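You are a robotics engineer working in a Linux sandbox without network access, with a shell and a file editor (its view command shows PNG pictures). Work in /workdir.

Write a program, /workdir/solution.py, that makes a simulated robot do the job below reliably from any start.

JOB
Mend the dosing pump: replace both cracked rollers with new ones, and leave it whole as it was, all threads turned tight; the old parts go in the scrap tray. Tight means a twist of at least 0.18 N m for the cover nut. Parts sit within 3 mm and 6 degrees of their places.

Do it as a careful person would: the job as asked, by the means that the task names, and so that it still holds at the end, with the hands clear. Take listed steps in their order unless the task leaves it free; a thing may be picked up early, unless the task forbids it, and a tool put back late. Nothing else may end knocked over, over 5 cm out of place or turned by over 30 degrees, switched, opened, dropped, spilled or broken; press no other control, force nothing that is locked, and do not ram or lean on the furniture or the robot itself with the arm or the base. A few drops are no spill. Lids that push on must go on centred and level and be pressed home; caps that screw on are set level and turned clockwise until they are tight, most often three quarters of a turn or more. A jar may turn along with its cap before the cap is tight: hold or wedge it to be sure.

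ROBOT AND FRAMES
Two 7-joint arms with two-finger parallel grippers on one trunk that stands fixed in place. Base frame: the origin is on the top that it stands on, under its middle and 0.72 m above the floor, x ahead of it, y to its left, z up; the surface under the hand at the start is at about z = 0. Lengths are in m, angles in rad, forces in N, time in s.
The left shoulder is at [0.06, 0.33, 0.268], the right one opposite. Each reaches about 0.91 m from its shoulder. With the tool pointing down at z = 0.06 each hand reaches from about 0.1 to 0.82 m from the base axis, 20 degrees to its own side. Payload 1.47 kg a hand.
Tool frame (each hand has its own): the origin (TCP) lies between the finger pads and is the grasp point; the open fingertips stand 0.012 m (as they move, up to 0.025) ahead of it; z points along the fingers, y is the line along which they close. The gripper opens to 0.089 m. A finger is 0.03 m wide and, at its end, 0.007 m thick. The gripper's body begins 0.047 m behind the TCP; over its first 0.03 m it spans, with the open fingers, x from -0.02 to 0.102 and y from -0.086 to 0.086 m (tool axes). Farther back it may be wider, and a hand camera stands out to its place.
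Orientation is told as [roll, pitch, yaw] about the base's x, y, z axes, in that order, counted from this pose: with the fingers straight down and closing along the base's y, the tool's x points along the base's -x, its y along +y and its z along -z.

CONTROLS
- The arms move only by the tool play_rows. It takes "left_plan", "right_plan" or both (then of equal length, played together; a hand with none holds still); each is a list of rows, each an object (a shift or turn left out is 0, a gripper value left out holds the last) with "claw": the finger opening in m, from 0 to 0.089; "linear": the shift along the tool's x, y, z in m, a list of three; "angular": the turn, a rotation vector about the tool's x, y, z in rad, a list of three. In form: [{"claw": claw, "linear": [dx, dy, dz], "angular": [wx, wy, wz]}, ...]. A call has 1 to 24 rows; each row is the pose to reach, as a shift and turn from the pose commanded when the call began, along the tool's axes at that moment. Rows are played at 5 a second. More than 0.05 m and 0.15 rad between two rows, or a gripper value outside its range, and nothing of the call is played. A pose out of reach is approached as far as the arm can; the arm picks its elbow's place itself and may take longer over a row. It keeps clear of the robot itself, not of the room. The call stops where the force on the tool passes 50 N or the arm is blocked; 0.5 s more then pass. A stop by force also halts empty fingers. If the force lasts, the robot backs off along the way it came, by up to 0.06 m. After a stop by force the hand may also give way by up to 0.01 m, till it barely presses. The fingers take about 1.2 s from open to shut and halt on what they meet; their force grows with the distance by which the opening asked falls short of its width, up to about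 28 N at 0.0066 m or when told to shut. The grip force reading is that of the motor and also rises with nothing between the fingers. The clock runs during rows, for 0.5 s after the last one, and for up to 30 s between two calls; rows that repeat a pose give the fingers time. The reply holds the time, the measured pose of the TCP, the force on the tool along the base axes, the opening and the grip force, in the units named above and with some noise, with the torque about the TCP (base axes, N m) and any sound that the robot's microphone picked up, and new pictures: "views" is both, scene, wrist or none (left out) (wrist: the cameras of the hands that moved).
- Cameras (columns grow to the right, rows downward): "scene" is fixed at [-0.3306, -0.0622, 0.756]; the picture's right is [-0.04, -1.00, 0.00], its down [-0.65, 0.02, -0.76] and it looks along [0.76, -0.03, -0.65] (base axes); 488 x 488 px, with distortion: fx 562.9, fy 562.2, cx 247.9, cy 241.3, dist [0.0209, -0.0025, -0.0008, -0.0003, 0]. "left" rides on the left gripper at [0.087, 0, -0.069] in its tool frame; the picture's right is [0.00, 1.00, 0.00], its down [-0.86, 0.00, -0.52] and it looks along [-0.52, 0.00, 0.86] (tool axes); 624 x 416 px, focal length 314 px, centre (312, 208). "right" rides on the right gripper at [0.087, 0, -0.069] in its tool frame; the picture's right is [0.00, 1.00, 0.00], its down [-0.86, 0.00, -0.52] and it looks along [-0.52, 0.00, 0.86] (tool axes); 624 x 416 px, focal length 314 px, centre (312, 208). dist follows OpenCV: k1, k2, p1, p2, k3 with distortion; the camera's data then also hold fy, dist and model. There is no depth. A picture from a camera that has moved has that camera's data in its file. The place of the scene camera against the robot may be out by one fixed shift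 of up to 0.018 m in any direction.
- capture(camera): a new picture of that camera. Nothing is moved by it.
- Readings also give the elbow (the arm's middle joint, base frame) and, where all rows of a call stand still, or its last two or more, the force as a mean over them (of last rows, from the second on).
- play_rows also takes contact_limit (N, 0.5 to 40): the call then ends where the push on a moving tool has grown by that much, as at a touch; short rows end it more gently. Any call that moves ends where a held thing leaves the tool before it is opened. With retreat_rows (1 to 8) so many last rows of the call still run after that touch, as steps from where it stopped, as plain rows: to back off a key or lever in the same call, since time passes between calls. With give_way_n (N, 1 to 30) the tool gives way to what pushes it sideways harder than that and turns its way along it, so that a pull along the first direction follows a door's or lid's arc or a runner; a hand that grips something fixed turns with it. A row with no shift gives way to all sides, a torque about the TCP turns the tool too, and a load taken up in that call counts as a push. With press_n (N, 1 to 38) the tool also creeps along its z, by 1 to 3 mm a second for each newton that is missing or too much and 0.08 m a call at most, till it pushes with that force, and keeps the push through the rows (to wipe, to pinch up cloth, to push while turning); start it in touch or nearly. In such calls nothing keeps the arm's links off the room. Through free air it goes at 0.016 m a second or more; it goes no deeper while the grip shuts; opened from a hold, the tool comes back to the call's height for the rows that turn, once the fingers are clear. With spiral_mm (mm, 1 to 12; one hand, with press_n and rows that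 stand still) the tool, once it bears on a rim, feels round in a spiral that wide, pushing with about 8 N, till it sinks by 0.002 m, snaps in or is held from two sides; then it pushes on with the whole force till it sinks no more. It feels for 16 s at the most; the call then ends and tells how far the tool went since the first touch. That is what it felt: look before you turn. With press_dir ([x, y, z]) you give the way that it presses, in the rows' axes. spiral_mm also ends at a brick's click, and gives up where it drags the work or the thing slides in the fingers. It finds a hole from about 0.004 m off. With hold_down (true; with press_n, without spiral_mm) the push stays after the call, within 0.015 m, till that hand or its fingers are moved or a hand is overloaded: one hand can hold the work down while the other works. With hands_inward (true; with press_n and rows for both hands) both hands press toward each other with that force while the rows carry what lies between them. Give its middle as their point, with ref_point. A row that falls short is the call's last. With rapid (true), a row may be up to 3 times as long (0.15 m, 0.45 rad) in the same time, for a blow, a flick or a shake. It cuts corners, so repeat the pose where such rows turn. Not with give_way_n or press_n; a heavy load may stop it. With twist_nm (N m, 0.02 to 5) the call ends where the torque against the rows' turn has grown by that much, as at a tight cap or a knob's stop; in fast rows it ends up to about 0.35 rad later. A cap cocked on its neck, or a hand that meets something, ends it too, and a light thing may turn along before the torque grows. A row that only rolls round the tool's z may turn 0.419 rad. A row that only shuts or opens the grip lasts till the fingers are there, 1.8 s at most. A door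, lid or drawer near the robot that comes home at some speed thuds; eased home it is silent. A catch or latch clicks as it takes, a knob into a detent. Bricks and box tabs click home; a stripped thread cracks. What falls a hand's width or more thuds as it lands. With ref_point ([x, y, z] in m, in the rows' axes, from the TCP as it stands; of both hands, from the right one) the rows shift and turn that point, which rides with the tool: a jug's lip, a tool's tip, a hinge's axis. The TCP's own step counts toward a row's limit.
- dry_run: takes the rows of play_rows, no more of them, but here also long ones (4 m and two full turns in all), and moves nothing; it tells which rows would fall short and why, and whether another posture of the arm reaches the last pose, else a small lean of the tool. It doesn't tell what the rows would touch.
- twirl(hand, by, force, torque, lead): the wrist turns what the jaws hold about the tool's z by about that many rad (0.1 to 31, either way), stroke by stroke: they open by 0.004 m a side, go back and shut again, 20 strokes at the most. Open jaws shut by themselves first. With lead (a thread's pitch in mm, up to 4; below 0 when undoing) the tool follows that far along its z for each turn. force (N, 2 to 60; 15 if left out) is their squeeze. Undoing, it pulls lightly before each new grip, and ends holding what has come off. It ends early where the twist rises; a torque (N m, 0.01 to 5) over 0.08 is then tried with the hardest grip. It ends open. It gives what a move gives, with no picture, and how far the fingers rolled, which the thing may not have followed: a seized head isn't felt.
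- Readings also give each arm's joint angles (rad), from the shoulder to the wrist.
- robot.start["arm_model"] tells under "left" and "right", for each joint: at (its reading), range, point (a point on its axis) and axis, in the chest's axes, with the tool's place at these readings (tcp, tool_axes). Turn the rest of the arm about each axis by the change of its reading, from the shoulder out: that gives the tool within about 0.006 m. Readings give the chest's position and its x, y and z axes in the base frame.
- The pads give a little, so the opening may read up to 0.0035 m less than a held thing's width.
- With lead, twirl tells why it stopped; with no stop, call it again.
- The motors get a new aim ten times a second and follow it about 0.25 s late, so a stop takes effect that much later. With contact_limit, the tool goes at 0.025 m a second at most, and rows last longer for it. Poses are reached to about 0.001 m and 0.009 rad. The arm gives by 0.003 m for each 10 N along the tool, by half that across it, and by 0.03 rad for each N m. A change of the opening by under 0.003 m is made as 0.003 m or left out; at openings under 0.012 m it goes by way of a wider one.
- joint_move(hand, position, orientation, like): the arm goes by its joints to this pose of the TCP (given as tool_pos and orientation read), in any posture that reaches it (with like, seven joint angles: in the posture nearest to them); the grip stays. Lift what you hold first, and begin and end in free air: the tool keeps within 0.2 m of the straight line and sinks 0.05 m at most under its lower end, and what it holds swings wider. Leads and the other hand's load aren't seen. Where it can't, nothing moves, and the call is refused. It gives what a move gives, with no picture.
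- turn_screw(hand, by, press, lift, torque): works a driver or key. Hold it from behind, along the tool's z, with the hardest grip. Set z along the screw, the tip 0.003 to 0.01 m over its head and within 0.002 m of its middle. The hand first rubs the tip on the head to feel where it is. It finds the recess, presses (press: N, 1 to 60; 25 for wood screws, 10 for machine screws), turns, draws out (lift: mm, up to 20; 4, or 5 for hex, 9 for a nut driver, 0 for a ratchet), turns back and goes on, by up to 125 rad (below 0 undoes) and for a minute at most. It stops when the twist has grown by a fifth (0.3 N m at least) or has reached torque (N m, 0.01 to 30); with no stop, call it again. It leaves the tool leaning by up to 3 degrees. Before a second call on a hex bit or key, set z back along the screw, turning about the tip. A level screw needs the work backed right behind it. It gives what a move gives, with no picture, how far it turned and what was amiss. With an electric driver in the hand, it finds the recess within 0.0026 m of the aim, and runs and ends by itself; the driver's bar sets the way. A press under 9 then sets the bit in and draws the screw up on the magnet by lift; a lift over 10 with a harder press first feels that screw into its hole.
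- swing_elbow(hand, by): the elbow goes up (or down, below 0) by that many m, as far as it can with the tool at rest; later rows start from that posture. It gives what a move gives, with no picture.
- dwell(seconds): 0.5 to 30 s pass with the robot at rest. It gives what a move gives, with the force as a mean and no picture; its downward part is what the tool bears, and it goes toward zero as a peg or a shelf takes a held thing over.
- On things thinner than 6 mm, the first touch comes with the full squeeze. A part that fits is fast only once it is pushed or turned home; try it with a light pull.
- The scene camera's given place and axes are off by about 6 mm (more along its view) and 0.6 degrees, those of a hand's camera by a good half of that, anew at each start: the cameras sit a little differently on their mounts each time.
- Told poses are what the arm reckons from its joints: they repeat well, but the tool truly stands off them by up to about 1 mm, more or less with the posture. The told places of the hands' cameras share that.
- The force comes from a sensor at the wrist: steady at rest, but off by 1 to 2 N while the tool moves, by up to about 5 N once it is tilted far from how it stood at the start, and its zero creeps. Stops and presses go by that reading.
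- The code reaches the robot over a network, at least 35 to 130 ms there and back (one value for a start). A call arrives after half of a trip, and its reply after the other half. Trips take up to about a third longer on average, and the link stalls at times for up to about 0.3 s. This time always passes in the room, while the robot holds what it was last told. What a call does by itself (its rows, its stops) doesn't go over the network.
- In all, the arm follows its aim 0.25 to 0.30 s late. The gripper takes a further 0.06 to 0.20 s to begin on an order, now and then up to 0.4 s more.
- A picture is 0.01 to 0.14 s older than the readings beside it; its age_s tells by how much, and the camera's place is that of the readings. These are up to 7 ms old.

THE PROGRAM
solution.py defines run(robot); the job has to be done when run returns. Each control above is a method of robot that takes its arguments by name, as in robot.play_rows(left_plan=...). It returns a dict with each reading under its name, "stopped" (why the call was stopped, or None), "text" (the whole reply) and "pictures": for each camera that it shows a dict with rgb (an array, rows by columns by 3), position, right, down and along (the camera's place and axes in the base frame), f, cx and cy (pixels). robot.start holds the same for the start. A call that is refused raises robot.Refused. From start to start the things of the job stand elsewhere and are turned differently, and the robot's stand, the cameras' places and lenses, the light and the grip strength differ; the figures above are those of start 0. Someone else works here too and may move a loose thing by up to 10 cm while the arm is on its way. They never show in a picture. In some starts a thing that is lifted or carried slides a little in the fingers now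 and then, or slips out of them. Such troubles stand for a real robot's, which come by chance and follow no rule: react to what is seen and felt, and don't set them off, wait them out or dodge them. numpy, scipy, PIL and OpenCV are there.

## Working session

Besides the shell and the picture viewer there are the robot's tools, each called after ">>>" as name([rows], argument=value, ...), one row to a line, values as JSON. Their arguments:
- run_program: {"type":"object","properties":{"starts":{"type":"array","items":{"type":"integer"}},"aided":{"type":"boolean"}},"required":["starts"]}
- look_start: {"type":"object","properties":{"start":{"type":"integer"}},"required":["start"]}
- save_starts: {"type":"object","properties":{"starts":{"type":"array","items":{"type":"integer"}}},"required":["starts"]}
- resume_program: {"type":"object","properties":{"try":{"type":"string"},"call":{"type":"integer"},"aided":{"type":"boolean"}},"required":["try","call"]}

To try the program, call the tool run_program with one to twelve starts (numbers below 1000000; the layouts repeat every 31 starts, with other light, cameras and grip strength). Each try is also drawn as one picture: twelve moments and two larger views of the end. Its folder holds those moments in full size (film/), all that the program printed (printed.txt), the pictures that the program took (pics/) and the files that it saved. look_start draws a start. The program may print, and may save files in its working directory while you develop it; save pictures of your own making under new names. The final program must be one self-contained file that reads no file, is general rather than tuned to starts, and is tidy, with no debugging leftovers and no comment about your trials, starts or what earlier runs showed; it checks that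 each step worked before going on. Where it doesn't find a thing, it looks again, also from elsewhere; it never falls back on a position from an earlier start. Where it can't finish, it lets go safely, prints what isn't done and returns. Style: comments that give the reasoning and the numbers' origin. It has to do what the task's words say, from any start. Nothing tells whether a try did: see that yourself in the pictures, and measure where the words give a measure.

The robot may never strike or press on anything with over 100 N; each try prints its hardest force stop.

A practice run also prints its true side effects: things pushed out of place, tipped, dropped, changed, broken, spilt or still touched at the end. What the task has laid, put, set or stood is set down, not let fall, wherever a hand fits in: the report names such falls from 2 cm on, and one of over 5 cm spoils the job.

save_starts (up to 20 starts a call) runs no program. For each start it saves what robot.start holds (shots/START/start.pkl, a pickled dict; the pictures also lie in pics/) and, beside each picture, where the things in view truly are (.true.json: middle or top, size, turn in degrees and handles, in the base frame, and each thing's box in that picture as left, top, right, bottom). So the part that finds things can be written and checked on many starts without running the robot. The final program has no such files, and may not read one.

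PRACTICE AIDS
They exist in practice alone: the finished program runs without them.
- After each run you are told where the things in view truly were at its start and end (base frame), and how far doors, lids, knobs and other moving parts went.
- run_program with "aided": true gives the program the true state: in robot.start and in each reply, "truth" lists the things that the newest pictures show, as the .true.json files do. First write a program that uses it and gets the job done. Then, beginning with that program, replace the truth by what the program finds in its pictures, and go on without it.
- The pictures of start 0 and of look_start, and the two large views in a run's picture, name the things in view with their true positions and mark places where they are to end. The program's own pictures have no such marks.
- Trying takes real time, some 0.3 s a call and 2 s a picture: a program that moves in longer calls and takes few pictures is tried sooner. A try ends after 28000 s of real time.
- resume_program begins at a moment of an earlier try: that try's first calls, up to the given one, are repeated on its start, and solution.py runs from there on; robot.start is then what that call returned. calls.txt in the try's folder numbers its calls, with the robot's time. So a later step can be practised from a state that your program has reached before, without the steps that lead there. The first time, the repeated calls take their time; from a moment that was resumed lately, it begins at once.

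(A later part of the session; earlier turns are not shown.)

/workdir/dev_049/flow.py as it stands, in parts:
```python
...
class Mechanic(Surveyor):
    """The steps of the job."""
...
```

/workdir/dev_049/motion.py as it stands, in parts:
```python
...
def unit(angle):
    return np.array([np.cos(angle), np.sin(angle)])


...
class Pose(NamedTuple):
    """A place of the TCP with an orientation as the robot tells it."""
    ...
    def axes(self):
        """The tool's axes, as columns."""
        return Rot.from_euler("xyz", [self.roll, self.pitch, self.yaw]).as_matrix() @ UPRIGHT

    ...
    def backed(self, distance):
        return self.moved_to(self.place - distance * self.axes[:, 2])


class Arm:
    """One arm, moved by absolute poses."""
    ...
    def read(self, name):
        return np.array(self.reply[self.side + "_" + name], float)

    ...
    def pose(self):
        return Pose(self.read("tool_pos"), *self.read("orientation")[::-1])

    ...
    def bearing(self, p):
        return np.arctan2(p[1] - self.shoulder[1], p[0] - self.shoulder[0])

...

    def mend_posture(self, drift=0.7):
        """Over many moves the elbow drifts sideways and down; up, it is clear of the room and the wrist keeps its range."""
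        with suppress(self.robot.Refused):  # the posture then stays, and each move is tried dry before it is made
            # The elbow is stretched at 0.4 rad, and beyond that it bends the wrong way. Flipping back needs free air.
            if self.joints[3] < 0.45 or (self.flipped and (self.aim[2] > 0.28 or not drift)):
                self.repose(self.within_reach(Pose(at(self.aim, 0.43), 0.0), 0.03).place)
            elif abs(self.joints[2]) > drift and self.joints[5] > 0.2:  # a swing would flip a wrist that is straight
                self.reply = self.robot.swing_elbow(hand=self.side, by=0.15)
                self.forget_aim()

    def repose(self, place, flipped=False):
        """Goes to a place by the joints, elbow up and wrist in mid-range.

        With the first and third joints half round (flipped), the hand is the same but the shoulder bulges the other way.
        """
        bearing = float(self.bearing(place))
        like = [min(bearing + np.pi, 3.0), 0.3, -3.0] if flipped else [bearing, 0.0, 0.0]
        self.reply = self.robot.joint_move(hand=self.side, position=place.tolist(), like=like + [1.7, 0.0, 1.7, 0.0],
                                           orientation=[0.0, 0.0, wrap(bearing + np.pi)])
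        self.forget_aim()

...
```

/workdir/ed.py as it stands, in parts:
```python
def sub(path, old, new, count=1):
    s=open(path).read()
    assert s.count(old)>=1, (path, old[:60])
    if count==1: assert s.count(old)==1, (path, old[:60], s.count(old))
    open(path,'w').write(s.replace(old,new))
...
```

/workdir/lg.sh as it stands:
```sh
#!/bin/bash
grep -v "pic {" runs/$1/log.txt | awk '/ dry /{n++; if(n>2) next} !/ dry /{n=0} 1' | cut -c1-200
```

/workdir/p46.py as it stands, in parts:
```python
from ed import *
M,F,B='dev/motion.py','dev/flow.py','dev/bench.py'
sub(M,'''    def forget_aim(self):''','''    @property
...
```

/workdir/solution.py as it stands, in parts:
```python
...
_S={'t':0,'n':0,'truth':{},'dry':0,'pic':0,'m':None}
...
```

```bash
cd /workdir; grep -h "joint_move" runs/04[4-9]_*/log.txt runs/050_*/log.txt | grep -v "^\[[0-9] \|^\[[12][0-9] " | cut -c1-120 | head -40; ./lg.sh 050_start339 | grep -v "ranked\|approach\|swing\|dry\|roll\b" | sed -n 60,200p | cut -c1-170
```

```text
[213 435s]    joint_move [-0.333, -1.101, 0.993, 2.934, 0.916, 1.22, -0.698]
[360 669s]    joint_move [-0.756, -0.274, -0.023, 1.742, -0.007, 1.676, 0.009]
[367 716s]    joint_move [2.114, 0.284, -2.95, 1.745, 0.056, 1.672, -0.052]
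[374 762s]    joint_move [-0.749, -0.276, -0.028, 1.744, -0.007, 1.676, 0.01]
[381 810s]    joint_move [2.11, 0.279, -2.948, 1.738, 0.052, 1.677, -0.054]
[389 857s]    joint_move [-0.752, -0.271, -0.028, 1.737, -0.003, 1.676, 0.002]
[396 903s]    joint_move [2.115, 0.278, -2.951, 1.737, 0.054, 1.679, -0.058]
[403 949s]    joint_move [-0.738, -0.269, -0.035, 1.737, -0.01, 1.679, 0.005]
[410 994s]    joint_move [2.117, 0.278, -2.955, 1.738, 0.056, 1.679, -0.051]
[197 385s]    joint_move [0.232, -0.005, 0.222, 1.841, -0.003, 1.309, 0.0]
[438 780s]    joint_move [-0.311, -0.525, 1.103, 2.885, 0.799, 0.677, -0.562]
[258 535s] REFUSED joint_move it found no way there; nothing moved
[284 582s]    joint_move [-0.826, 0.393, 0.923, 2.203, -0.464, 0.752, 0.33]
[364 739s]    joint_move [0.216, -0.555, 1.183, 2.875, 0.864, 0.691, -0.6]
[232 468s]    joint_move [-0.745, -0.272, -0.031, 1.74, -0.01, 1.676, 0.01]
[239 516s]    joint_move [2.119, 0.281, -2.953, 1.742, 0.052, 1.677, -0.051]
[191 339s]    joint_move [-0.766, -0.276, -0.017, 1.745, -0.002, 1.672, 0.003]
[216 383s]    joint_move [2.119, 0.279, -2.951, 1.74, 0.049, 1.677, -0.047]
[876 1060s]    joint_move [-0.754, -0.272, -0.023, 1.738, -0.007, 1.676, 0.007]
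[883 1107s]    joint_move [2.115, 0.279, -2.951, 1.74, 0.052, 1.679, -0.049]
[1256 1425s]    joint_move [-0.126, -0.618, 1.225, 2.208, 0.616, 1.239, -0.497]
[449 840s]    joint_move [-0.002, 0.065, 0.766, 1.778, -0.049, 1.318, 0.035]
[232 438s]    joint_move [-0.126, -0.417, 0.831, 1.698, 0.305, 1.724, -0.295]
[98 212s]    joint_move [-0.14, -0.415, 0.843, 1.691, 0.307, 1.733, -0.295]
[604 1086s] REFUSED joint_move it found no way there; nothing moved
[615 1089s] REFUSED joint_move it found no way there; nothing moved
[623 1089s] REFUSED joint_move it found no way there; nothing moved
[627 1094s] REFUSED joint_move it found no way there; nothing moved
[635 1102s] REFUSED joint_move it found no way there; nothing moved
[643 1120s]    joint_move [-0.157, -0.422, 0.85, 1.689, 0.318, 1.735, -0.307]
[652 1139s]    joint_move [-0.126, -0.415, 0.831, 1.693, 0.307, 1.728, -0.291]
[690 1191s] REFUSED joint_move it found no way there; nothing moved
[704 1194s] REFUSED joint_move it found no way there; nothing moved
[712 1194s] REFUSED joint_move it found no way there; nothing moved
[719 1199s] REFUSED joint_move it found no way there; nothing moved
[732 1220s]    joint_move [-0.042, -0.674, 0.387, 1.976, 0.248, 1.796, -0.328]
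[193 402s]    joint_move [-0.761, -0.271, -0.021, 1.737, -0.005, 1.676, 0.002]
[200 449s]    joint_move [2.112, 0.281, -2.948, 1.742, 0.051, 1.674, -0.051]
[329 773s]    joint_move [-0.757, -0.272, -0.021, 1.74, -0.007, 1.676, 0.007]
[336 819s]    joint_move [2.114, 0.281, -2.951, 1.742, 0.056, 1.677, -0.052]
[209 384s] lay_aside rotor cap
[209 384s]   free_spots -> [([280.0, -95.0], 0), ([150.0, 0.0], 0), ([150.0, 35.0], 0)]
[218 399s]    play_rows {'contact_limit': 3} stopped in row 5 (left hand): the force on the tool changed by as much as w [] p [331.0, 177.4, 30.9] F [1.0, -0.1, 0.3] w 0.
[218 399s]   lower -> (20.5, 'F', [1.0, -0.1, 0.3])
[220 402s] search rotor cap
[225 414s]    joint_move [-0.131, -0.417, 0.834, 1.695, 0.307, 1.728, -0.291]
[228 419s]   suspects -> [([342.0, 167.0, 8.0], (1.63)), ([343.0, 167.0, 8.0], (1.62)), ([552.0, 175.0, 8.0], (1.42))]
[237 432s]   examine -> (3, [343.0, 168.0, 9.0], 'tilt', 92, 'merit', (1.71), 'err [0.3, 0.3, -12.3] tilt 89 dyaw 3')
[237 432s]   search -> ('astray', [343.3, 168.3, 9.2])
[237 432s] gather rotor cap
[242 443s]   lower -> (0.8, 'F', [-1.5, 0.1, 4.1])
[243 444s]   close_on -> ([5.9, -0.0, 18.8], 'err [2.1, -6.0, -12.0] tilt 89 dyaw 3', 0.0182)
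[245 448s] lay_aside rotor cap
[245 448s]   free_spots -> [([280.0, -95.0], 0), ([150.0, 0.0], 0), ([150.0, 35.0], 0)]
[248 456s]    play_rows {'contact_limit': 3} stopped in row 5 (left hand): the force on the tool changed by as much as w [] p [295.6, 179.7, 29.2] F [0.5, 1.0, 0.8] w 0.0
[249 456s]    play_rows {'contact_limit': 5} stopped in row 2 (left hand): the force on the tool changed by as much as w [] p [295.3, 179.7, 29.1] F [-0.3, 0.6, 0.9] w 0.
[249 456s]   lower -> (21.8, 'F', [-0.3, 0.6, 0.9])
[251 459s] search rotor cap
[256 466s]   suspects -> [([291.0, 166.0, 8.0], (1.68)), ([291.0, 166.0, 8.0], (1.68)), ([552.0, 173.0, 8.0], (1.3))]
[265 479s]   examine -> (3, [292.0, 167.0, 8.0], 'tilt', 3, 'merit', (1.76), 'err [-0.5, 1.4, -7.7] tilt 0 dyaw -43')
[265 479s]   search -> ('bench', [292.5, 167.1, 14.5])
[265 479s] take_out rotor bar
[269 488s]   lower -> (-0.1, 'F', [-0.3, -0.1, 0.2])
[270 489s]   close_on -> ([-0.2, 0.0, 16.3], 'err [0.5, 0.8, 0.0] tilt 0 dyaw -0', 0.0201)
[271 491s] lay_aside rotor bar
[271 491s]   free_spots -> [([150.0, 15.0], 90), ([150.0, 15.0], 105), ([150.0, 15.0], 75)]
[274 499s]    play_rows {'contact_limit': 3} stopped in row 8 (left hand): the force on the tool changed by as much as w [] p [350.4, -260.2, 26.2] F [-0.3, -0.2, 0.4] w 
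[274 499s]   lower -> (15.8, 'F', [-0.3, -0.2, 0.4])
[276 501s] take_out cracked roller
[280 508s]   lower -> (0.3, 'F', [-0.1, -0.1, 0.0])
[281 510s]   close_on -> ([-0.0, -0.0, 13.0], 'err [0.5, 0.3, 0.0] tilt 0 dyaw -0', 0.0182)
[282 512s] scrap cracked roller
[285 516s]   seen scrap [1.4, 2.7, 0.0] 0.76 err [-1.8, -0.8, 0.0] tilt 0 dyaw -0
[287 520s]    play_rows {'contact_limit': 3} stopped in row 10 (left hand): the force on the tool changed by as much as  [] p [144.3, 130.8, 44.0] F [-0.3, -0.1, 0.4] w 0
[287 520s]   lower -> (16.0, 'F', [-0.3, -0.1, 0.4])
[290 523s]   seen shows [0.7, 0.5, 0.0] 0.44 err [-0.7, 0.8, -0.0] tilt 0 dyaw -0
[290 523s] take_out cracked roller
[293 529s]   lower -> (-1.0, 'F', [-0.2, 0.1, 0.1])
[294 531s]   close_on -> ([-0.6, 0.0, 11.4], 'err [27.4, -299.7, 46.0] tilt 0 dyaw -30', 0.0182)
[295 533s] scrap cracked roller
[298 538s]   seen scrap [1.3, 2.4, 0.0] 0.76 err [-1.8, -0.8, 0.0] tilt 0 dyaw -0
[300 541s]    play_rows {'contact_limit': 3} stopped in row 9 (left hand): the force on the tool changed by as much as w [] p [179.1, 157.6, 42.4] F [-0.2, 0.5, 1.0] w 0.
[300 541s]   lower -> (16.0, 'F', [-0.2, 0.5, 1.0])
[303 544s]   seen shows [0.9, 1.1, 0.0] 0.46 err [-1.2, 0.1, 0.0] tilt 0 dyaw -0
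[303 544s] pick_up new roller
[307 551s]   recognise -> (True, [61.5, -54.8, 27.0], 'err [4.5, 1.2, 3.0] tilt 0 dyaw 90')
[309 554s]    play_rows {'contact_limit': 4} stopped in row 2 (left hand): the force on the tool changed by as much as w [] p [78.5, -57.6, 67.8] F [-0.2, 0.3, 0.2] w 0.0
[310 555s]    play_rows {'contact_limit': 6} stopped in row 4 (left hand): the force on the tool changed by as much as w [] p [75.5, -57.3, 59.5] F [-1.0, 0.8, 0.6] w 0.0
[310 555s]   lower -> (22.1, 'F', [-1.0, 0.8, 0.6])
[311 556s]  FAIL pick_up something is in the way of the fingers at the new roller
Trying again: something is in the way of the fingers at the new roller
[311 556s] search new roller
[317 566s]   suspects -> [([175.0, -57.0, 24.0], (1.35)), ([145.0, -207.0, 63.0], (0.95)), ([63.0, -32.0, 13.0], (0.92)), ([225.0, -150.0, 63.0], (0.88))]
[326 585s]   examine -> (3, [172.0, -59.0, 5.0], 'tilt', 82, 'merit', (0.82), 'err [115.4, -3.1, -19.3] tilt 0 dyaw 90')
[346 617s]   examine -> (3, [141.0, -212.0, 50.0], 'tilt', 46, 'merit', (0.64), 'err [83.5, -156.2, 26.3] tilt 0 dyaw 90')
[350 625s]   examine -> (2, [58.0, -34.0, 14.0], 'tilt', 85, 'merit', (0.83), 'err [0.9, 21.6, -9.5] tilt 0 dyaw 90')
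[353 630s]   suspects -> [([167.0, -57.0, 24.0], (1.35)), ([141.0, -207.0, 63.0], (0.97)), ([64.0, -32.0, 13.0], (0.9)), ([225.0, -153.0, 63.0], (0.82))]
[362 647s]   examine -> (3, [228.0, -166.0, 49.0], 'tilt', 89, 'merit', (0.8), 'err [171.5, -109.8, 24.8] tilt 0 dyaw 90')
[372 665s]   examine -> (3, [139.0, -135.0, 50.0], 'tilt', 85, 'merit', (0.67), 'err [82.4, -78.9, 25.8] tilt 0 dyaw 90')
[375 670s]   suspects -> [([167.0, -55.0, 24.0], (1.28)), ([143.0, -208.0, 63.0], (1.14)), ([62.0, -30.0, 13.0], (0.88)), ([-33.0, -335.0, 13.0], (0.76))]
[435 698s]   examine -> (2, [-14.0, -309.0, 43.0], 'tilt', 46, 'merit', (0.82), 'err [-70.6, -253.5, 19.4] tilt 0 dyaw 90')
[447 709s]   suspects -> [([62.0, 56.0, 13.0], (1.23)), ([52.0, -52.0, 13.0], (1.04)), ([53.0, -49.0, 13.0], (1.03)), ([105.0, 95.0, 20.0], (0.93))]
[450 720s]   examine -> (4, [57.0, 70.0, 4.0], 'tilt', 66, 'merit', (0.55), 'err [46.1, -39.1, -19.6] tilt 0 dyaw 5')
[453 725s]   examine -> (4, [57.0, -55.0, 15.0], 'tilt', 0, 'merit', (1.45), 'err [0.3, 0.7, -9.0] tilt 0 dyaw 90')
[453 725s]   search -> ('astray', [57.3, -55.3, 15.0])
[453 725s] gather new roller
[457 750s]   lower -> (0.2, 'F', [0.1, 0.0, 0.0])
[458 751s]   close_on -> ([-4.1, 0.0, 15.9], 'err [0.3, 0.7, 3.0] tilt 0 dyaw 90', 0.0182)
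[460 755s] lay_aside new roller
[460 755s]   free_spots -> [([280.0, -95.0], 0), ([150.0, 0.0], 0), ([150.0, 35.0], 0)]
[464 761s]    play_rows {} stopped in row 13 (left hand): the held thing left the tool; the commanded pose is now the measured one ['heard: thud'] p [191.8, -20.9, 300.0]
[465 762s]  FAIL lay_aside the new roller slipped out of the fingers
Trying again: the new roller slipped out of the fingers
[465 762s] search new roller
[469 769s]   suspects -> [([159.0, 45.0, 13.0], (1.59)), ([159.0, 45.0, 13.0], (1.59)), ([170.0, -55.0, 24.0], (1.25)), ([117.0, -122.0, 87.0], (1.21))]
[478 789s]   examine -> (3, [162.0, 44.0, 15.0], 'tilt', 0, 'merit', (1.49), 'err [0.5, 1.2, -12.3] tilt 0 dyaw -79')
[478 789s]   search -> ('bench', [162.5, 44.1, 25.5])
[478 789s] pick_up new roller
[483 797s]   recognise -> (True, [162.9, 44.2, 27.0], 'err [0.9, 1.2, -0.0] tilt 0 dyaw -79')
[485 801s]   lower -> (0.1, 'F', [0.1, -0.2, 0.3])
[486 801s]   seen shows [-1.0, -0.1, 0.0] 0.88 err [0.9, 1.2, -0.0] tilt 0 dyaw -79
[487 802s]   close_on -> ([-0.1, 0.0, 12.6], 'err [0.9, 1.2, -0.0] tilt 0 dyaw -79', 0.0172)
[488 804s] put_in new roller
[492 809s]   seen check_grip [0.3, 2.1, 0.0] 0.84 err [-0.1, -0.6, -0.2] tilt 0 dyaw 11
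[493 812s]    play_rows {'contact_limit': 4} stopped in row 9 (left hand): the force on the tool changed by as much as w [] p [172.2, -129.1, 96.6] F [-0.2, -1.6, -0.3] w
[494 813s]   lower -> (1.7, 'F', [-2.1, -2.2, 1.6])
[497 815s]   seen shows [0.2, 0.1, 0.0] 0.81 err [0.5, 0.3, 0.0] tilt 0 dyaw 46
[497 815s] pick_up new roller
[501 824s]   seen recognise [2.2, 1.2, 0.0] 0.79 err [-1.1, -0.4, 0.0] tilt 0 dyaw 5
[501 824s]   recognise -> (True, [12.1, 109.8, 24.0], 'err [1.1, 0.8, 0.0] tilt 0 dyaw 5')
[503 827s]   lower -> (0.3, 'F', [0.1, -0.1, 0.2])
[504 827s]   seen shows [-0.9, 0.5, 0.0] 0.62 err [1.1, 0.8, 0.0] tilt 0 dyaw 5
[505 829s]   close_on -> ([-0.1, -0.1, 12.9], 'err [1.1, 0.8, 0.0] tilt 0 dyaw 5', 0.0182)
[506 830s] put_in new roller
[509 834s]   seen check_grip [0.2, 1.1, 0.0] 0.84 err [0.1, -0.3, 0.1] tilt 0 dyaw 55
[510 837s]    play_rows {'contact_limit': 4} stopped in row 9 (left hand): the force on the tool changed by as much as w [] p [172.4, -170.1, 89.6] F [-0.2, 0.0, 0.9] w 0
[510 837s]   lower -> (1.7, 'F', [-0.2, 0.0, 0.9])
[513 840s]   seen shows [0.6, 0.0, 0.0] 0.92 err [0.4, 0.3, 0.0] tilt 0 dyaw 55
[513 840s] pick_up rotor bar
[517 844s]   recognise -> (True, [351.1, -260.4, 10.0], 'err [0.1, 0.6, 0.0] tilt 0 dyaw -0')
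[519 847s]   lower -> (-0.2, 'F', [0.1, -0.1, 0.2])
[520 847s]   seen shows [-0.1, 0.2, 0.0] 0.98 err [0.1, 0.6, 0.0] tilt 0 dyaw -0
[521 849s]   close_on -> ([0.8, 0.0, 16.5], 'err [0.1, 0.6, 0.0] tilt 0 dyaw -0', 0.0201)
[522 850s] put_in rotor bar
[525 854s]   seen check_grip [0.2, -4.0, 0.0] 0.65 err [0.5, 0.2, 3.7] tilt 2 dyaw 1
[525 854s]  FAIL put_in the rotor bar has slid in the fingers
Trying again: the rotor bar has slid in the fingers
[525 854s] lay_aside rotor bar
[525 854s]   free_spots -> [([150.0, 15.0], 90), ([150.0, 15.0], 105), ([150.0, 15.0], 75)]
[528 861s]    play_rows {'contact_limit': 3} stopped in row 7 (left hand): the force on the tool changed by as much as w [] p [349.9, -259.8, 31.6] F [0.1, 0.1, 1.2] w 0.
[528 861s]   lower -> (21.0, 'F', [0.1, 0.1, 1.2])
[530 863s] pick_up rotor bar
[534 866s]   recognise -> (True, [350.5, -260.2, 10.0], 'err [0.5, 0.8, 0.0] tilt 0 dyaw 0')
[536 869s]   lower -> (0.2, 'F', [0.1, -0.2, 0.6])
[537 869s]   seen shows [0.1, -0.0, 0.0] 0.97 err [0.5, 0.8, 0.0] tilt 0 dyaw 0
[538 871s]   close_on -> ([0.3, 0.0, 16.6], 'err [0.5, 0.8, 0.0] tilt 0 dyaw 0', 0.0201)
[539 872s] put_in rotor bar
[542 875s]   seen check_grip [0.1, 0.1, 0.0] 0.91 err [0.6, 0.5, 0.0] tilt 0 dyaw -1
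[543 878s]    play_rows {'contact_limit': 4} stopped in row 6 (left hand): the force on the tool changed by as much as w [] p [172.7, -148.8, 103.7] F [0.0, 0.1, 1.1] w 0
[543 878s]   lower -> (2.1, 'F', [0.0, 0.1, 1.1])
[546 880s]   seen shows [0.4, -0.4, 0.0] 0.86 err [0.5, 0.8, 0.0] tilt 0 dyaw -0
[546 880s] pick_up rotor cap
[550 887s]   recognise -> (True, [292.5, 167.4, 16.0], 'err [-0.5, 1.4, 0.0] tilt 0 dyaw -43')
[552 890s]   lower -> (-0.5, 'F', [0.1, -0.1, 0.3])
[553 890s]   seen shows [0.2, 0.0, 0.0] 1.0 err [-0.5, 1.4, 0.0] tilt 0 dyaw -43
[554 892s]   close_on -> ([0.3, 0.0, 13.5], 'err [-0.5, 1.4, 0.0] tilt 0 dyaw -43', 0.0175)
[555 893s] put_in rotor cap
[558 898s]   seen check_grip [0.6, 0.9, 0.0] 0.78 err [-0.4, -0.4, -0.3] tilt 0 dyaw 2
[559 900s]    play_rows {'contact_limit': 4} stopped in row 5 (left hand): the force on the tool changed by as much as w [] p [172.2, -149.8, 115.1] F [-0.3, 0.2, 1.2] w 
[559 900s]   lower -> (2.6, 'F', [-0.3, 0.2, 1.2])
[560 902s]    play_rows {'press_n': 12} None ['heard: snap'] p [172.1, -149.4, 114.0] F [-1.7, 5.1, 12.5] w 0.0175
[563 905s]   seen shows [-0.1, -0.4, 0.0] 1.0 err [0.5, 0.8, 0.0] tilt 0 dyaw -78
[563 905s] pick_up cover
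[566 909s]   recognise -> (True, [260.4, 25.5, 77.0], 'err [-0.6, 0.5, 0.0] tilt 0 dyaw 0')
[568 912s]   lower -> (-1.3, 'F', [-0.1, -0.2, 0.3])
[569 912s]   seen shows [-0.3, 0.3, 0.0] 0.88 err [-0.6, 0.5, 0.0] tilt 0 dyaw 0
[570 914s]   close_on -> ([-0.3, -0.0, 10.5], 'err [-0.6, 0.5, 0.0] tilt 0 dyaw 0', 0.0119)
[571 915s] put_in cover
[574 918s]   seen check_grip [-0.2, 0.4, 0.0] 0.6 err [0.0, 0.5, -0.3] tilt 0 dyaw 0
[575 923s]    play_rows {'contact_limit': 4} stopped in row 17 (left hand): the force on the tool changed by as much as  [] p [162.6, -148.9, 135.4] F [0.0, -0.3, -1.6] w
[575 923s]   lower -> (1.9, 'F', [0.0, -0.3, -1.6])
```

```bash
cd /workdir; grep -n "" runs/050_start339/log.txt | grep -A16 "\[303 544s\] pick_up" | cut -c1-260; grep -B8 -A3 "\[457 750s\]   lower" runs/050_start339/log.txt | cut -c1-260; ls runs | awk -F_start '{ if ($2%31==29) print $0}' ; for d in $(ls runs | awk -F_start '{ if ($2%31==29) print $0}' | tail -4); do echo $d; grep -A8 "pick_up new roller" runs/$d/log.txt | grep -v "pic \|dry" | cut -c1-200 | head -20; done
```

```text
236:[303 544s] pick_up new roller
237:[303 544s]   ranked 3 of 468 2.9 s
238:[306 551s]   approach -> ([64.0, -56.0, 38.0], -180, -0.35, 0.0, 'room', [2.0, 11.0, 1.0], 'q', [0.6, 0.1, 0.8, 2.5, 0.4, 0.8, 1.0])
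239:[307 551s]   pic {"p": [0.0796, -0.0573, 0.0804], "o": [-0.004, -0.354, -3.142], "w": 0.036}
240:[307 551s]   recognise -> (True, [61.5, -54.8, 27.0], 'err [4.5, 1.2, 3.0] tilt 0 dyaw 90')
241:[309 554s]    play_rows {'contact_limit': 4} stopped in row 2 (left hand): the force on the tool changed by as much as w [] p [78.5, -57.6, 67.8] F [-0.2, 0.3, 0.2] w 0.036
242:[310 555s]    play_rows {'contact_limit': 6} stopped in row 4 (left hand): the force on the tool changed by as much as w [] p [75.5, -57.3, 59.5] F [-1.0, 0.8, 0.6] w 0.036
243:[310 555s]   lower -> (22.1, 'F', [-1.0, 0.8, 0.6])
244:[311 556s]  FAIL pick_up something is in the way of the fingers at the new roller
245:Trying again: something is in the way of the fingers at the new roller
246:[311 556s] search new roller
247:[313 558s]    swing_elbow [0.578, 0.002, 0.759, 2.443, 0.464, 0.834, 0.991]
248:[313 558s]    swing_elbow {'hand': 'left', 'by': 0.15} None ['left hand out of reach, approached as far as the arm can: row 1'] p [91.3, -57.0, 101.8] F [-0.1, 0.3, -0.1] w 0.0399
249:[316 566s]   approach -> ([230.0, -55.0, 300.0], 0, 0.45, 0.0, 'room', [40.0, 40.0, 40.0], 'q', [0.9, -0.0, 0.1, 1.9, 0.4, 1.6, -2.2])
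250:[317 566s]   pic {"p": [0.2305, -0.0553, 0.3004], "o": [-0.002, 0.446, 0.004], "w": 0.0399}
251:[317 566s]   suspects -> [([175.0, -57.0, 24.0], (1.35)), ([145.0, -207.0, 63.0], (0.95)), ([63.0, -32.0, 13.0], (0.92)), ([225.0, -150.0, 63.0], (0.88))]
252:[317 566s]   ranked 55 of 108 0.4 s
[452 725s]   approach -> ([92.0, -19.0, 92.0], 40, 0.45, 0.0, 'room', [20.0, 40.0, 7.0], 'q', [1.0, -0.2, 0.3, 2.8, 1.0, 0.6, -1.9])
[453 725s]   pic {"p": [0.0918, -0.0193, 0.0918], "o": [-0.002, 0.452, 0.7], "w": 0.0399}
[453 725s]   ranked 0 of 0 0.0 s
[453 725s]   examine -> (4, [57.0, -55.0, 15.0], 'tilt', 0, 'merit', (1.45), 'err [0.3, 0.7, -9.0] tilt 0 dyaw 90')
[453 725s]   search -> ('astray', [57.3, -55.3, 15.0])
[453 725s] gather new roller
[453 725s]   ranked 11 of 1728 12.6 s
[456 747s]   approach -> ([67.0, -55.0, 40.0], -180, (-0.35), (-0.0), 'room', [2.0, 17.0, 3.0], 'q', [0.2, 0.1, 1.2, 2.5, 0.4, 0.7, 1.1])
[457 750s]   lower -> (0.2, 'F', [0.1, 0.0, 0.0])
[458 751s]   close_on -> ([-4.1, 0.0, 15.9], 'err [0.3, 0.7, 3.0] tilt 0 dyaw 90', 0.0182)
[460 755s] lay_aside new roller
[460 755s]   free_spots -> [([280.0, -95.0], 0), ([150.0, 0.0], 0), ([150.0, 35.0], 0)]
013_start29
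017_start91
022_start122
023_start153
028_start246
045_start308
048_start308
050_start339
028_start246
[192 354s] pick_up new roller
[192 354s]   ranked 2 of 468 2.6 s
[194 354s]   ranked 13 of 468 2.5 s
[199 362s]   approach -> ([46.0, -75.0, 33.0], 60, -0.55, 0.0, 'room', [2.0, 40.0, 2.0], 'q', [1.3, 0.5, 0.5, 1.9, -0.4, 1.4, -0.1])
--
[215 385s] pick_up new roller
[215 385s]   ranked 331 of 468 2.3 s
[217 391s]   approach -> ([353.0, 232.0, 37.0], -150, 0.0, 0.0, 'room', [39.0, 20.0, 40.0], 'q', [-0.0, -0.3, 0.4, 2.8, 0.2, 0.6, 0.7])
[218 391s]   recognise -> (True, [354.8, 228.8, 24.0], 'err [-0.2, -0.2, -0.0] tilt 0 dyaw 72')
[220 394s]   lower -> (-0.6, 'F', [0.1, 0.4, 0.2])
[221 394s]   seen shows [-0.9, -0.5, 0.0] 0.81 err [-0.2, -0.2, -0.0] tilt 0 dyaw 72
[222 396s]   close_on -> ([0.2, 0.0, 11.9], 'err [-0.2, -0.2, -0.0] tilt 0 dyaw 72', 0.0177)
--
[232 428s] pick_up new roller
[232 428s]   ranked 198 of 468 2.4 s
[233 431s]    swing_elbow [0.621, 0.164, 0.723, 2.201, -0.134, 0.813, -0.129]
[233 431s]    swing_elbow {'hand': 'left', 'by': 0.15} None ['left hand out of reach, approached as far as the arm can: row 1'] p [170.9, -125.4, 127.5] F [0.1, 0.7, 0.0] w 0.0307
[236 435s]   approach -> ([10.0, 107.0, 37.0], 140, 0.0, 0.0, 'room', [31.0, 40.0, 2.0], 'q', [1.2, -0.8, 0.8, 3.0, 0.7, 0.9, 0.6])
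[237 435s]   recognise -> (True, [11.4, 108.4, 24.0], 'err [0.4, -0.6, -0.0] tilt 0 dyaw 5')
[239 439s]   lower -> (-0.1, 'F', [-0.1, 0.6, 0.0])
045_start308
[227 424s] pick_up new roller
[227 424s]   ranked 1 of 468 3.5 s
--
[256 466s] pick_up new roller
[256 466s]   ranked 323 of 468 3.4 s
[258 471s]    swing_elbow [0.649, -0.243, 0.321, 2.768, 0.696, 0.702, 1.096]
[258 471s]    swing_elbow {'hand': 'left', 'by': 0.15} None ['left hand out of reach, approached as far as the arm can: row 1'] p [197.1, 44.1, 83.1] F [-0.4, -0.1, -0.3] w 0.036
[260 476s]   approach -> ([184.0, 33.0, 40.0], 110, 0.0, 0.0, 'room', [37.0, 40.0, 40.0], 'q', [0.9, -0.2, 0.3, 2.8, 0.1, 0.6, -0.1])
[261 476s]   recognise -> (True, [179.2, 30.8, 27.0], 'err [0.2, 0.8, -0.0] tilt 0 dyaw -90')
[263 479s]   lower -> (-0.0, 'F', [-0.1, 0.1, -0.2])
048_start308
[271 529s] pick_up new roller
[271 529s]   ranked 1 of 468 3.3 s
--
[319 629s] pick_up new roller
[319 629s]   ranked 240 of 468 3.1 s
[322 636s]   approach -> ([294.0, -153.0, 39.0], 140, 0.0, 0.0, 'room', [20.0, 39.0, 40.0], 'q', [1.2, 0.4, -0.1, 1.9, 0.1, 0.8, 0.4])
[323 636s]   recognise -> (True, [296.2, -153.8, 27.0], 'err [0.2, 1.2, -0.0] tilt 0 dyaw 88')
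[325 639s]   lower -> (0.4, 'F', [0.1, 0.2, -0.1])
[326 639s]   seen shows [0.5, 0.3, 0.0] 0.74 err [0.2, 1.2, -0.0] tilt 0 dyaw 88
[327 641s]   close_on -> ([-0.2, 0.0, 12.8], 'err [0.2, 1.2, -0.0] tilt 0 dyaw 88', 0.018)
--
[436 840s] pick_up new roller
[436 840s]   ranked 381 of 468 3.1 s
[438 848s]    swing_elbow [1.607, -0.354, -0.654, 2.716, -0.319, 0.737, -0.871]
[438 848s]    swing_elbow {'hand': 'left', 'by': 0.15} None ['left hand out of reach, approached as far as the arm can: row 1'] p [240.1, 60.4, 106.5] F [-0.2, 1.0, -0.1] w 0.036
[440 851s]   approach -> ([239.0, 51.0, 38.0], 120, 0.0, 0.0, 'room', [31.0, 40.0, 40.0], 'q', [1.4, -0.2, -0.5, 2.7, -0.2, 0.6, 0.1])
[441 851s]   recognise -> (True, [238.9, 51.8, 27.0], 'err [-0.1, 1.8, -0.0] tilt 0 dyaw -89')
[443 854s]   lower -> (-0.2, 'F', [-0.2, 0.8, 0.0])
--
[455 872s] pick_up new roller
050_start339
[303 544s] pick_up new roller
[303 544s]   ranked 3 of 468 2.9 s
[306 551s]   approach -> ([64.0, -56.0, 38.0], -180, -0.35, 0.0, 'room', [2.0, 11.0, 1.0], 'q', [0.6, 0.1, 0.8, 2.5, 0.4, 0.8, 1.0])
[307 551s]   recognise -> (True, [61.5, -54.8, 27.0], 'err [4.5, 1.2, 3.0] tilt 0 dyaw 90')
[309 554s]    play_rows {'contact_limit': 4} stopped in row 2 (left hand): the force on the tool changed by as much as w [] p [78.5, -57.6, 67.8] F [-0.2, 0.3, 0.2] w 0.036
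[310 555s]    play_rows {'contact_limit': 6} stopped in row 4 (left hand): the force on the tool changed by as much as w [] p [75.5, -57.3, 59.5] F [-1.0, 0.8, 0.6] w 0.036
[310 555s]   lower -> (22.1, 'F', [-1.0, 0.8, 0.6])
[311 556s]  FAIL pick_up something is in the way of the fingers at the new roller
--
[478 789s] pick_up new roller
[478 789s]   ranked 64 of 468 2.2 s
[480 794s]    swing_elbow [0.812, -0.464, 0.49, 2.822, 0.305, 0.756, 0.328]
[480 794s]    swing_elbow {'hand': 'left', 'by': 0.15} None ['left hand out of reach, approached as far as the arm can: row 1'] p [149.8, 52.8, 106.4] F [-0.1, -0.1, 0.0] w 0.036
[482 797s]   approach -> ([163.0, 44.0, 38.0], -180, 0.0, 0.0, 'room', [15.0, 40.0, 40.0], 'q', [0.6, -0.4, 0.7, 2.8, 0.4, 0.7, 1.0])
[483 797s]   recognise -> (True, [162.9, 44.2, 27.0], 'err [0.9, 1.2, -0.0] tilt 0 dyaw -79')
[485 801s]   lower -> (0.1, 'F', [0.1, -0.2, 0.3])
--
[497 815s] pick_up new roller
[497 815s]   ranked 185 of 468 2.8 s
[500 824s]   approach -> ([10.0, 109.0, 37.0], 140, 0.0, 0.0, 'room', [31.0, 12.0, 3.0], 'q', [1.2, -0.8, 0.8, 3.0, 0.7, 0.9, 0.6])
```

View /workdir/runs/050_start339/film.png

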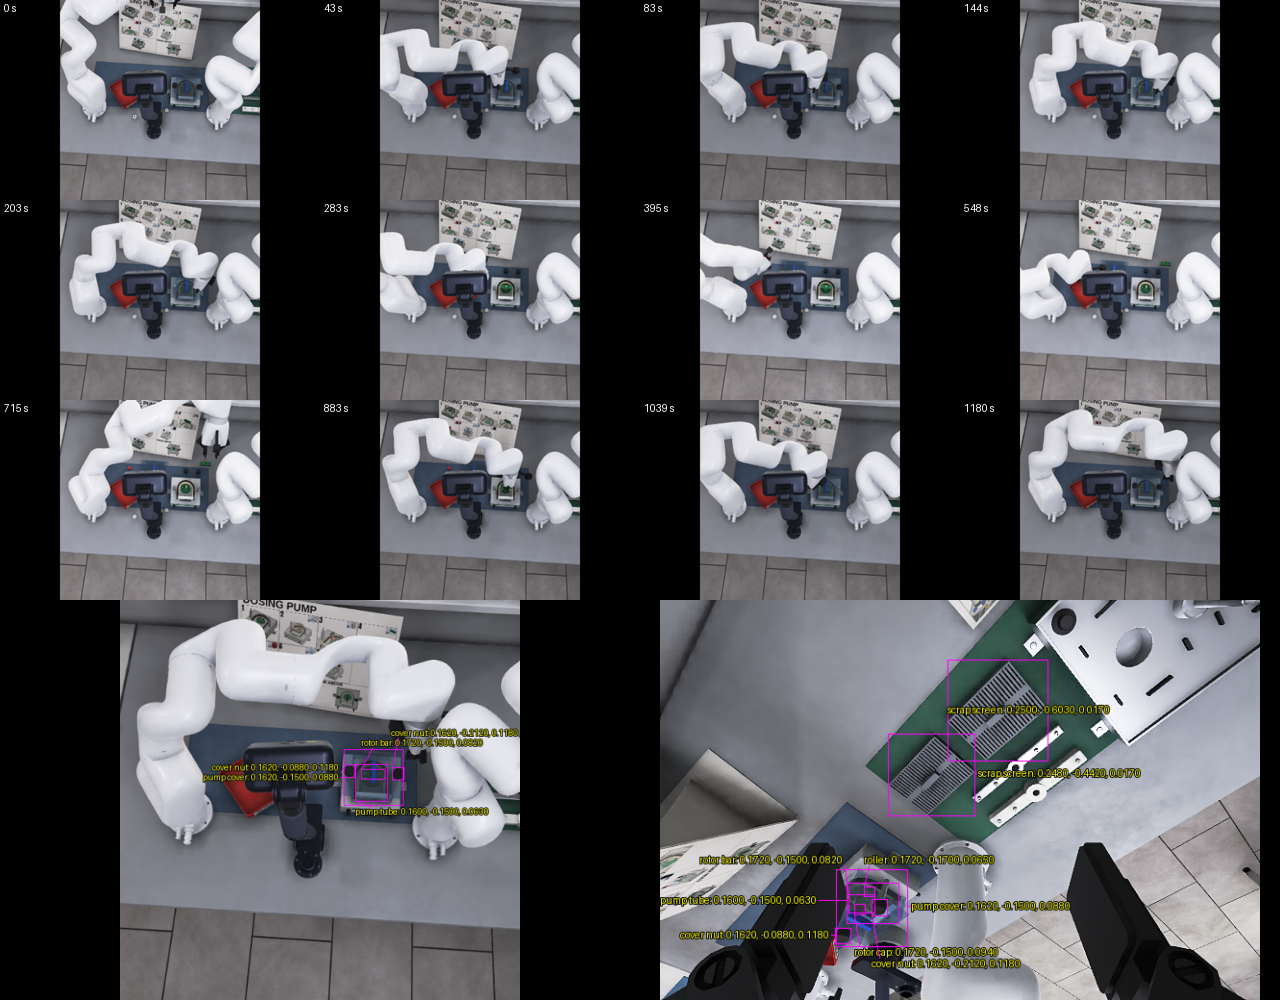

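```bash
cd /workdir; cp -r dev dev_050; python3 - <<'E'
from ed import sub
M='dev/motion.py'; F='dev/flow.py'
sub(M,'''        bearing = float(self.bearing(place))
        like = [min(bearing + np.pi, 3.0), 0.3, -3.0] if flipped else [bearing, 0.0, 0.0]
''','''        bearing = float(self.bearing(place))
        first = -self.sign * bearing
        like = [min(first + np.pi, 3.0), 0.3, -3.0] if flipped else [first, 0.0, 0.0]
''')
sub(M,'''    def mend_posture(self, drift=0.7):''','''    def bend_for(self, pose):
        """The sixth joint's angle in this pose, with the elbow up; where it passes zero, the wrist may flip.

        By the arm's model the upper arm is 0.298 m long and the forearm 0.351 m, 0.222 rad off its own axis.
        """
        wrist, fingers = pose.backed(0.25).place, pose.axes[:, 2]
        lean = np.arctan2(fingers[:2] @ unit(self.bearing(wrist)), -fingers[2])
        out = np.linalg.norm(wrist[:2] - self.shoulder) - 0.076 * np.cos(lean)
        up = wrist[2] - 0.076 * np.sin(lean) - 0.268
        span = np.hypot(out, up)
        forearm = np.arccos(np.clip((0.351 ** 2 + span ** 2 - 0.298 ** 2) / (2 * 0.351 * span), -1, 1))
        return np.pi / 2 - 0.222 - forearm + np.arctan2(up, out) - lean

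    def mend_posture(self, drift=0.7):''')
E
cat > dev/e16.py <<'E'
def run(robot):
    m=Mechanic(robot); _S['m']=m; a=m.arm
    print(a.pose, a.joints)
    for place in ([0.186,0.036,0.43],[0.27,0,0.43],[0.35,-0.05,0.43],[0.4,0.1,0.43],[0.3,0.2,0.43]):
        try:
            a.repose(np.array(place)); print('ok',place,a.joints); break
        except robot.Refused as e: print('refused',place,e)
E
./build.sh dev/e16.py; python3 - <<'E'
import pickle,glob,re,numpy as np
exec(open('/workdir/solution.py').read().split('# ---- practice only')[0])
s=pickle.load(open(sorted(glob.glob('/workdir/shots/*/start.pkl'))[0],'rb'))
class R: start=s
a=Arm(R,'left')
rows=[]
for f in sorted(glob.glob('/workdir/runs/048_*/log.txt')+glob.glob('/workdir/runs/050_start3[34]9/log.txt')):
    t=open(f).read()
    if "('left'," in t: continue
    for m in re.finditer(r"approach -> \((\[.*?\]), (-?\d+), \(?(-?[\d.]+)\)?, \(?(-?[\d.]+)\)?, 'room'.*'q', (\[.*\])",t):
        q=eval(m.group(5)); p=Pose(np.array(eval(m.group(1)))/1000,np.radians(int(m.group(2))),float(m.group(3)),float(m.group(4)))
        if p.place[2]>0.08 or abs(p.pitch)>0.3: rows.append((a.bend_for(p),q[4],q[5],q[2],p.pitch,p.roll))
rows=np.array(rows)
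for lo,hi in((-2,-.6),(-.6,-.3),(-.3,0),(0,.2),(.2,.4),(.4,.8),(.8,1.5),(1.5,3)):
    k=(rows[:,0]>=lo)&(rows[:,0]<hi)
    if k.any(): print(lo,hi,k.sum(),'mean bend %.2f q6cos %.2f'%(rows[k,0].mean(),(rows[k,2]*np.cos(rows[k,1])).mean()),'|q5|>1.6:',(abs(rows[k,1])>1.6).sum(),'q6<0',(rows[k,2]<0).sum())
E
```

```text
2233 solution.py
-2 -0.6 3 mean bend -0.86 q6cos -0.41 |q5|>1.6: 1 q6<0 3
-0.6 -0.3 6 mean bend -0.42 q6cos -0.14 |q5|>1.6: 5 q6<0 2
0 0.2 2 mean bend 0.20 q6cos 0.25 |q5|>1.6: 0 q6<0 0
0.2 0.4 7 mean bend 0.30 q6cos 0.36 |q5|>1.6: 0 q6<0 0
0.4 0.8 98 mean bend 0.70 q6cos 0.73 |q5|>1.6: 0 q6<0 0
0.8 1.5 349 mean bend 1.05 q6cos 1.04 |q5|>1.6: 0 q6<0 0
1.5 3 143 mean bend 1.82 q6cos 1.68 |q5|>1.6: 0 q6<0 0
```

>>> resume_program(try="050_start349", call=322, aided=true)

```text
start 349: the program ran to its end; ended at 528 s after 1 calls; force stops 0; side effects: none; picture: runs/051_start349/film.png
truly, at the start (base frame, m): pump tube middle [0.26, -0.15, 0.063], turned -90.0 degrees; roller middle [0.153, -0.254, 0.012], turned 38.0 degrees; roller middle [0.237, 0.023, 0.015], turned -152.0 degrees; rotor bar middle [0.272, -0.15, 0.082], turned -90.0 degrees; pump cover middle [0.262, -0.15, 0.088], turned -90.0 degrees; rotor cap middle [0.272, -0.15, 0.094], turned -90.0 degrees; cover nut middle [0.262, -0.088, 0.118], turned -90.0 degrees; cover nut middle [0.262, -0.212, 0.118], turned -90.0 degrees; cracked roller middle [0.272, -0.171, 0.065], turned -90.0 degrees; scrap top [0.255, 0.24, 0.007], turned -90.0 degrees; scrap screen middle [0.348, -0.442, 0.017], turned 1.0 degrees; leaflet middle [0.607, -0.031, 0.133], turned -88.0 degrees; scrap tray middle [0.255, 0.24, 0.018], turned -90.0 degrees; rinse arm middle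 [0.257, -0.565, 0.014], turned -90.0 degrees
truly, at the end (base frame, m): pump tube middle [0.26, -0.15, 0.063], turned -90.0 degrees; roller middle [0.272, -0.13, 0.065], turned 107.0 degrees; rotor bar middle [0.272, -0.15, 0.082], turned -90.0 degrees; pump cover middle [0.331, 0.07, 0.04], turned -75.0 degrees; rotor cap middle [0.191, -0.008, 0.012], turned -147.0 degrees; cover nut middle [0.19, 0.069, 0.012], turned -93.0 degrees; cover nut middle [0.39, -0.186, 0.012], turned 146.0 degrees; scrap top [0.255, 0.24, 0.007], turned -90.0 degrees; scrap screen middle [0.35, -0.603, 0.017], turned -1.0 degrees; rinse arm middle [0.257, -0.565, 0.014], turned -90.0 degrees; wash arm middle [0.193, -0.56, 0.016], turned -90.0 degrees; scrap screen middle [0.348, -0.442, 0.017], turned 1.0 degrees
Pose(place=array([0.1861, 0.0361, 0.4234]), yaw=np.float64(2.431), pitch=np.float64(0.018), roll=np.float64(0.01)) [ 2.991 -0.086 -1.723  1.454  3.058 -1.655 -2.592]
ok [0.186, 0.036, 0.43] [ 1.122 -0.471  0.026  1.908  0.016  1.702 -0.017]
calls 1 dry 0 robot 528 s wall 2 s elbow (0.5529, 'left', 1)
```

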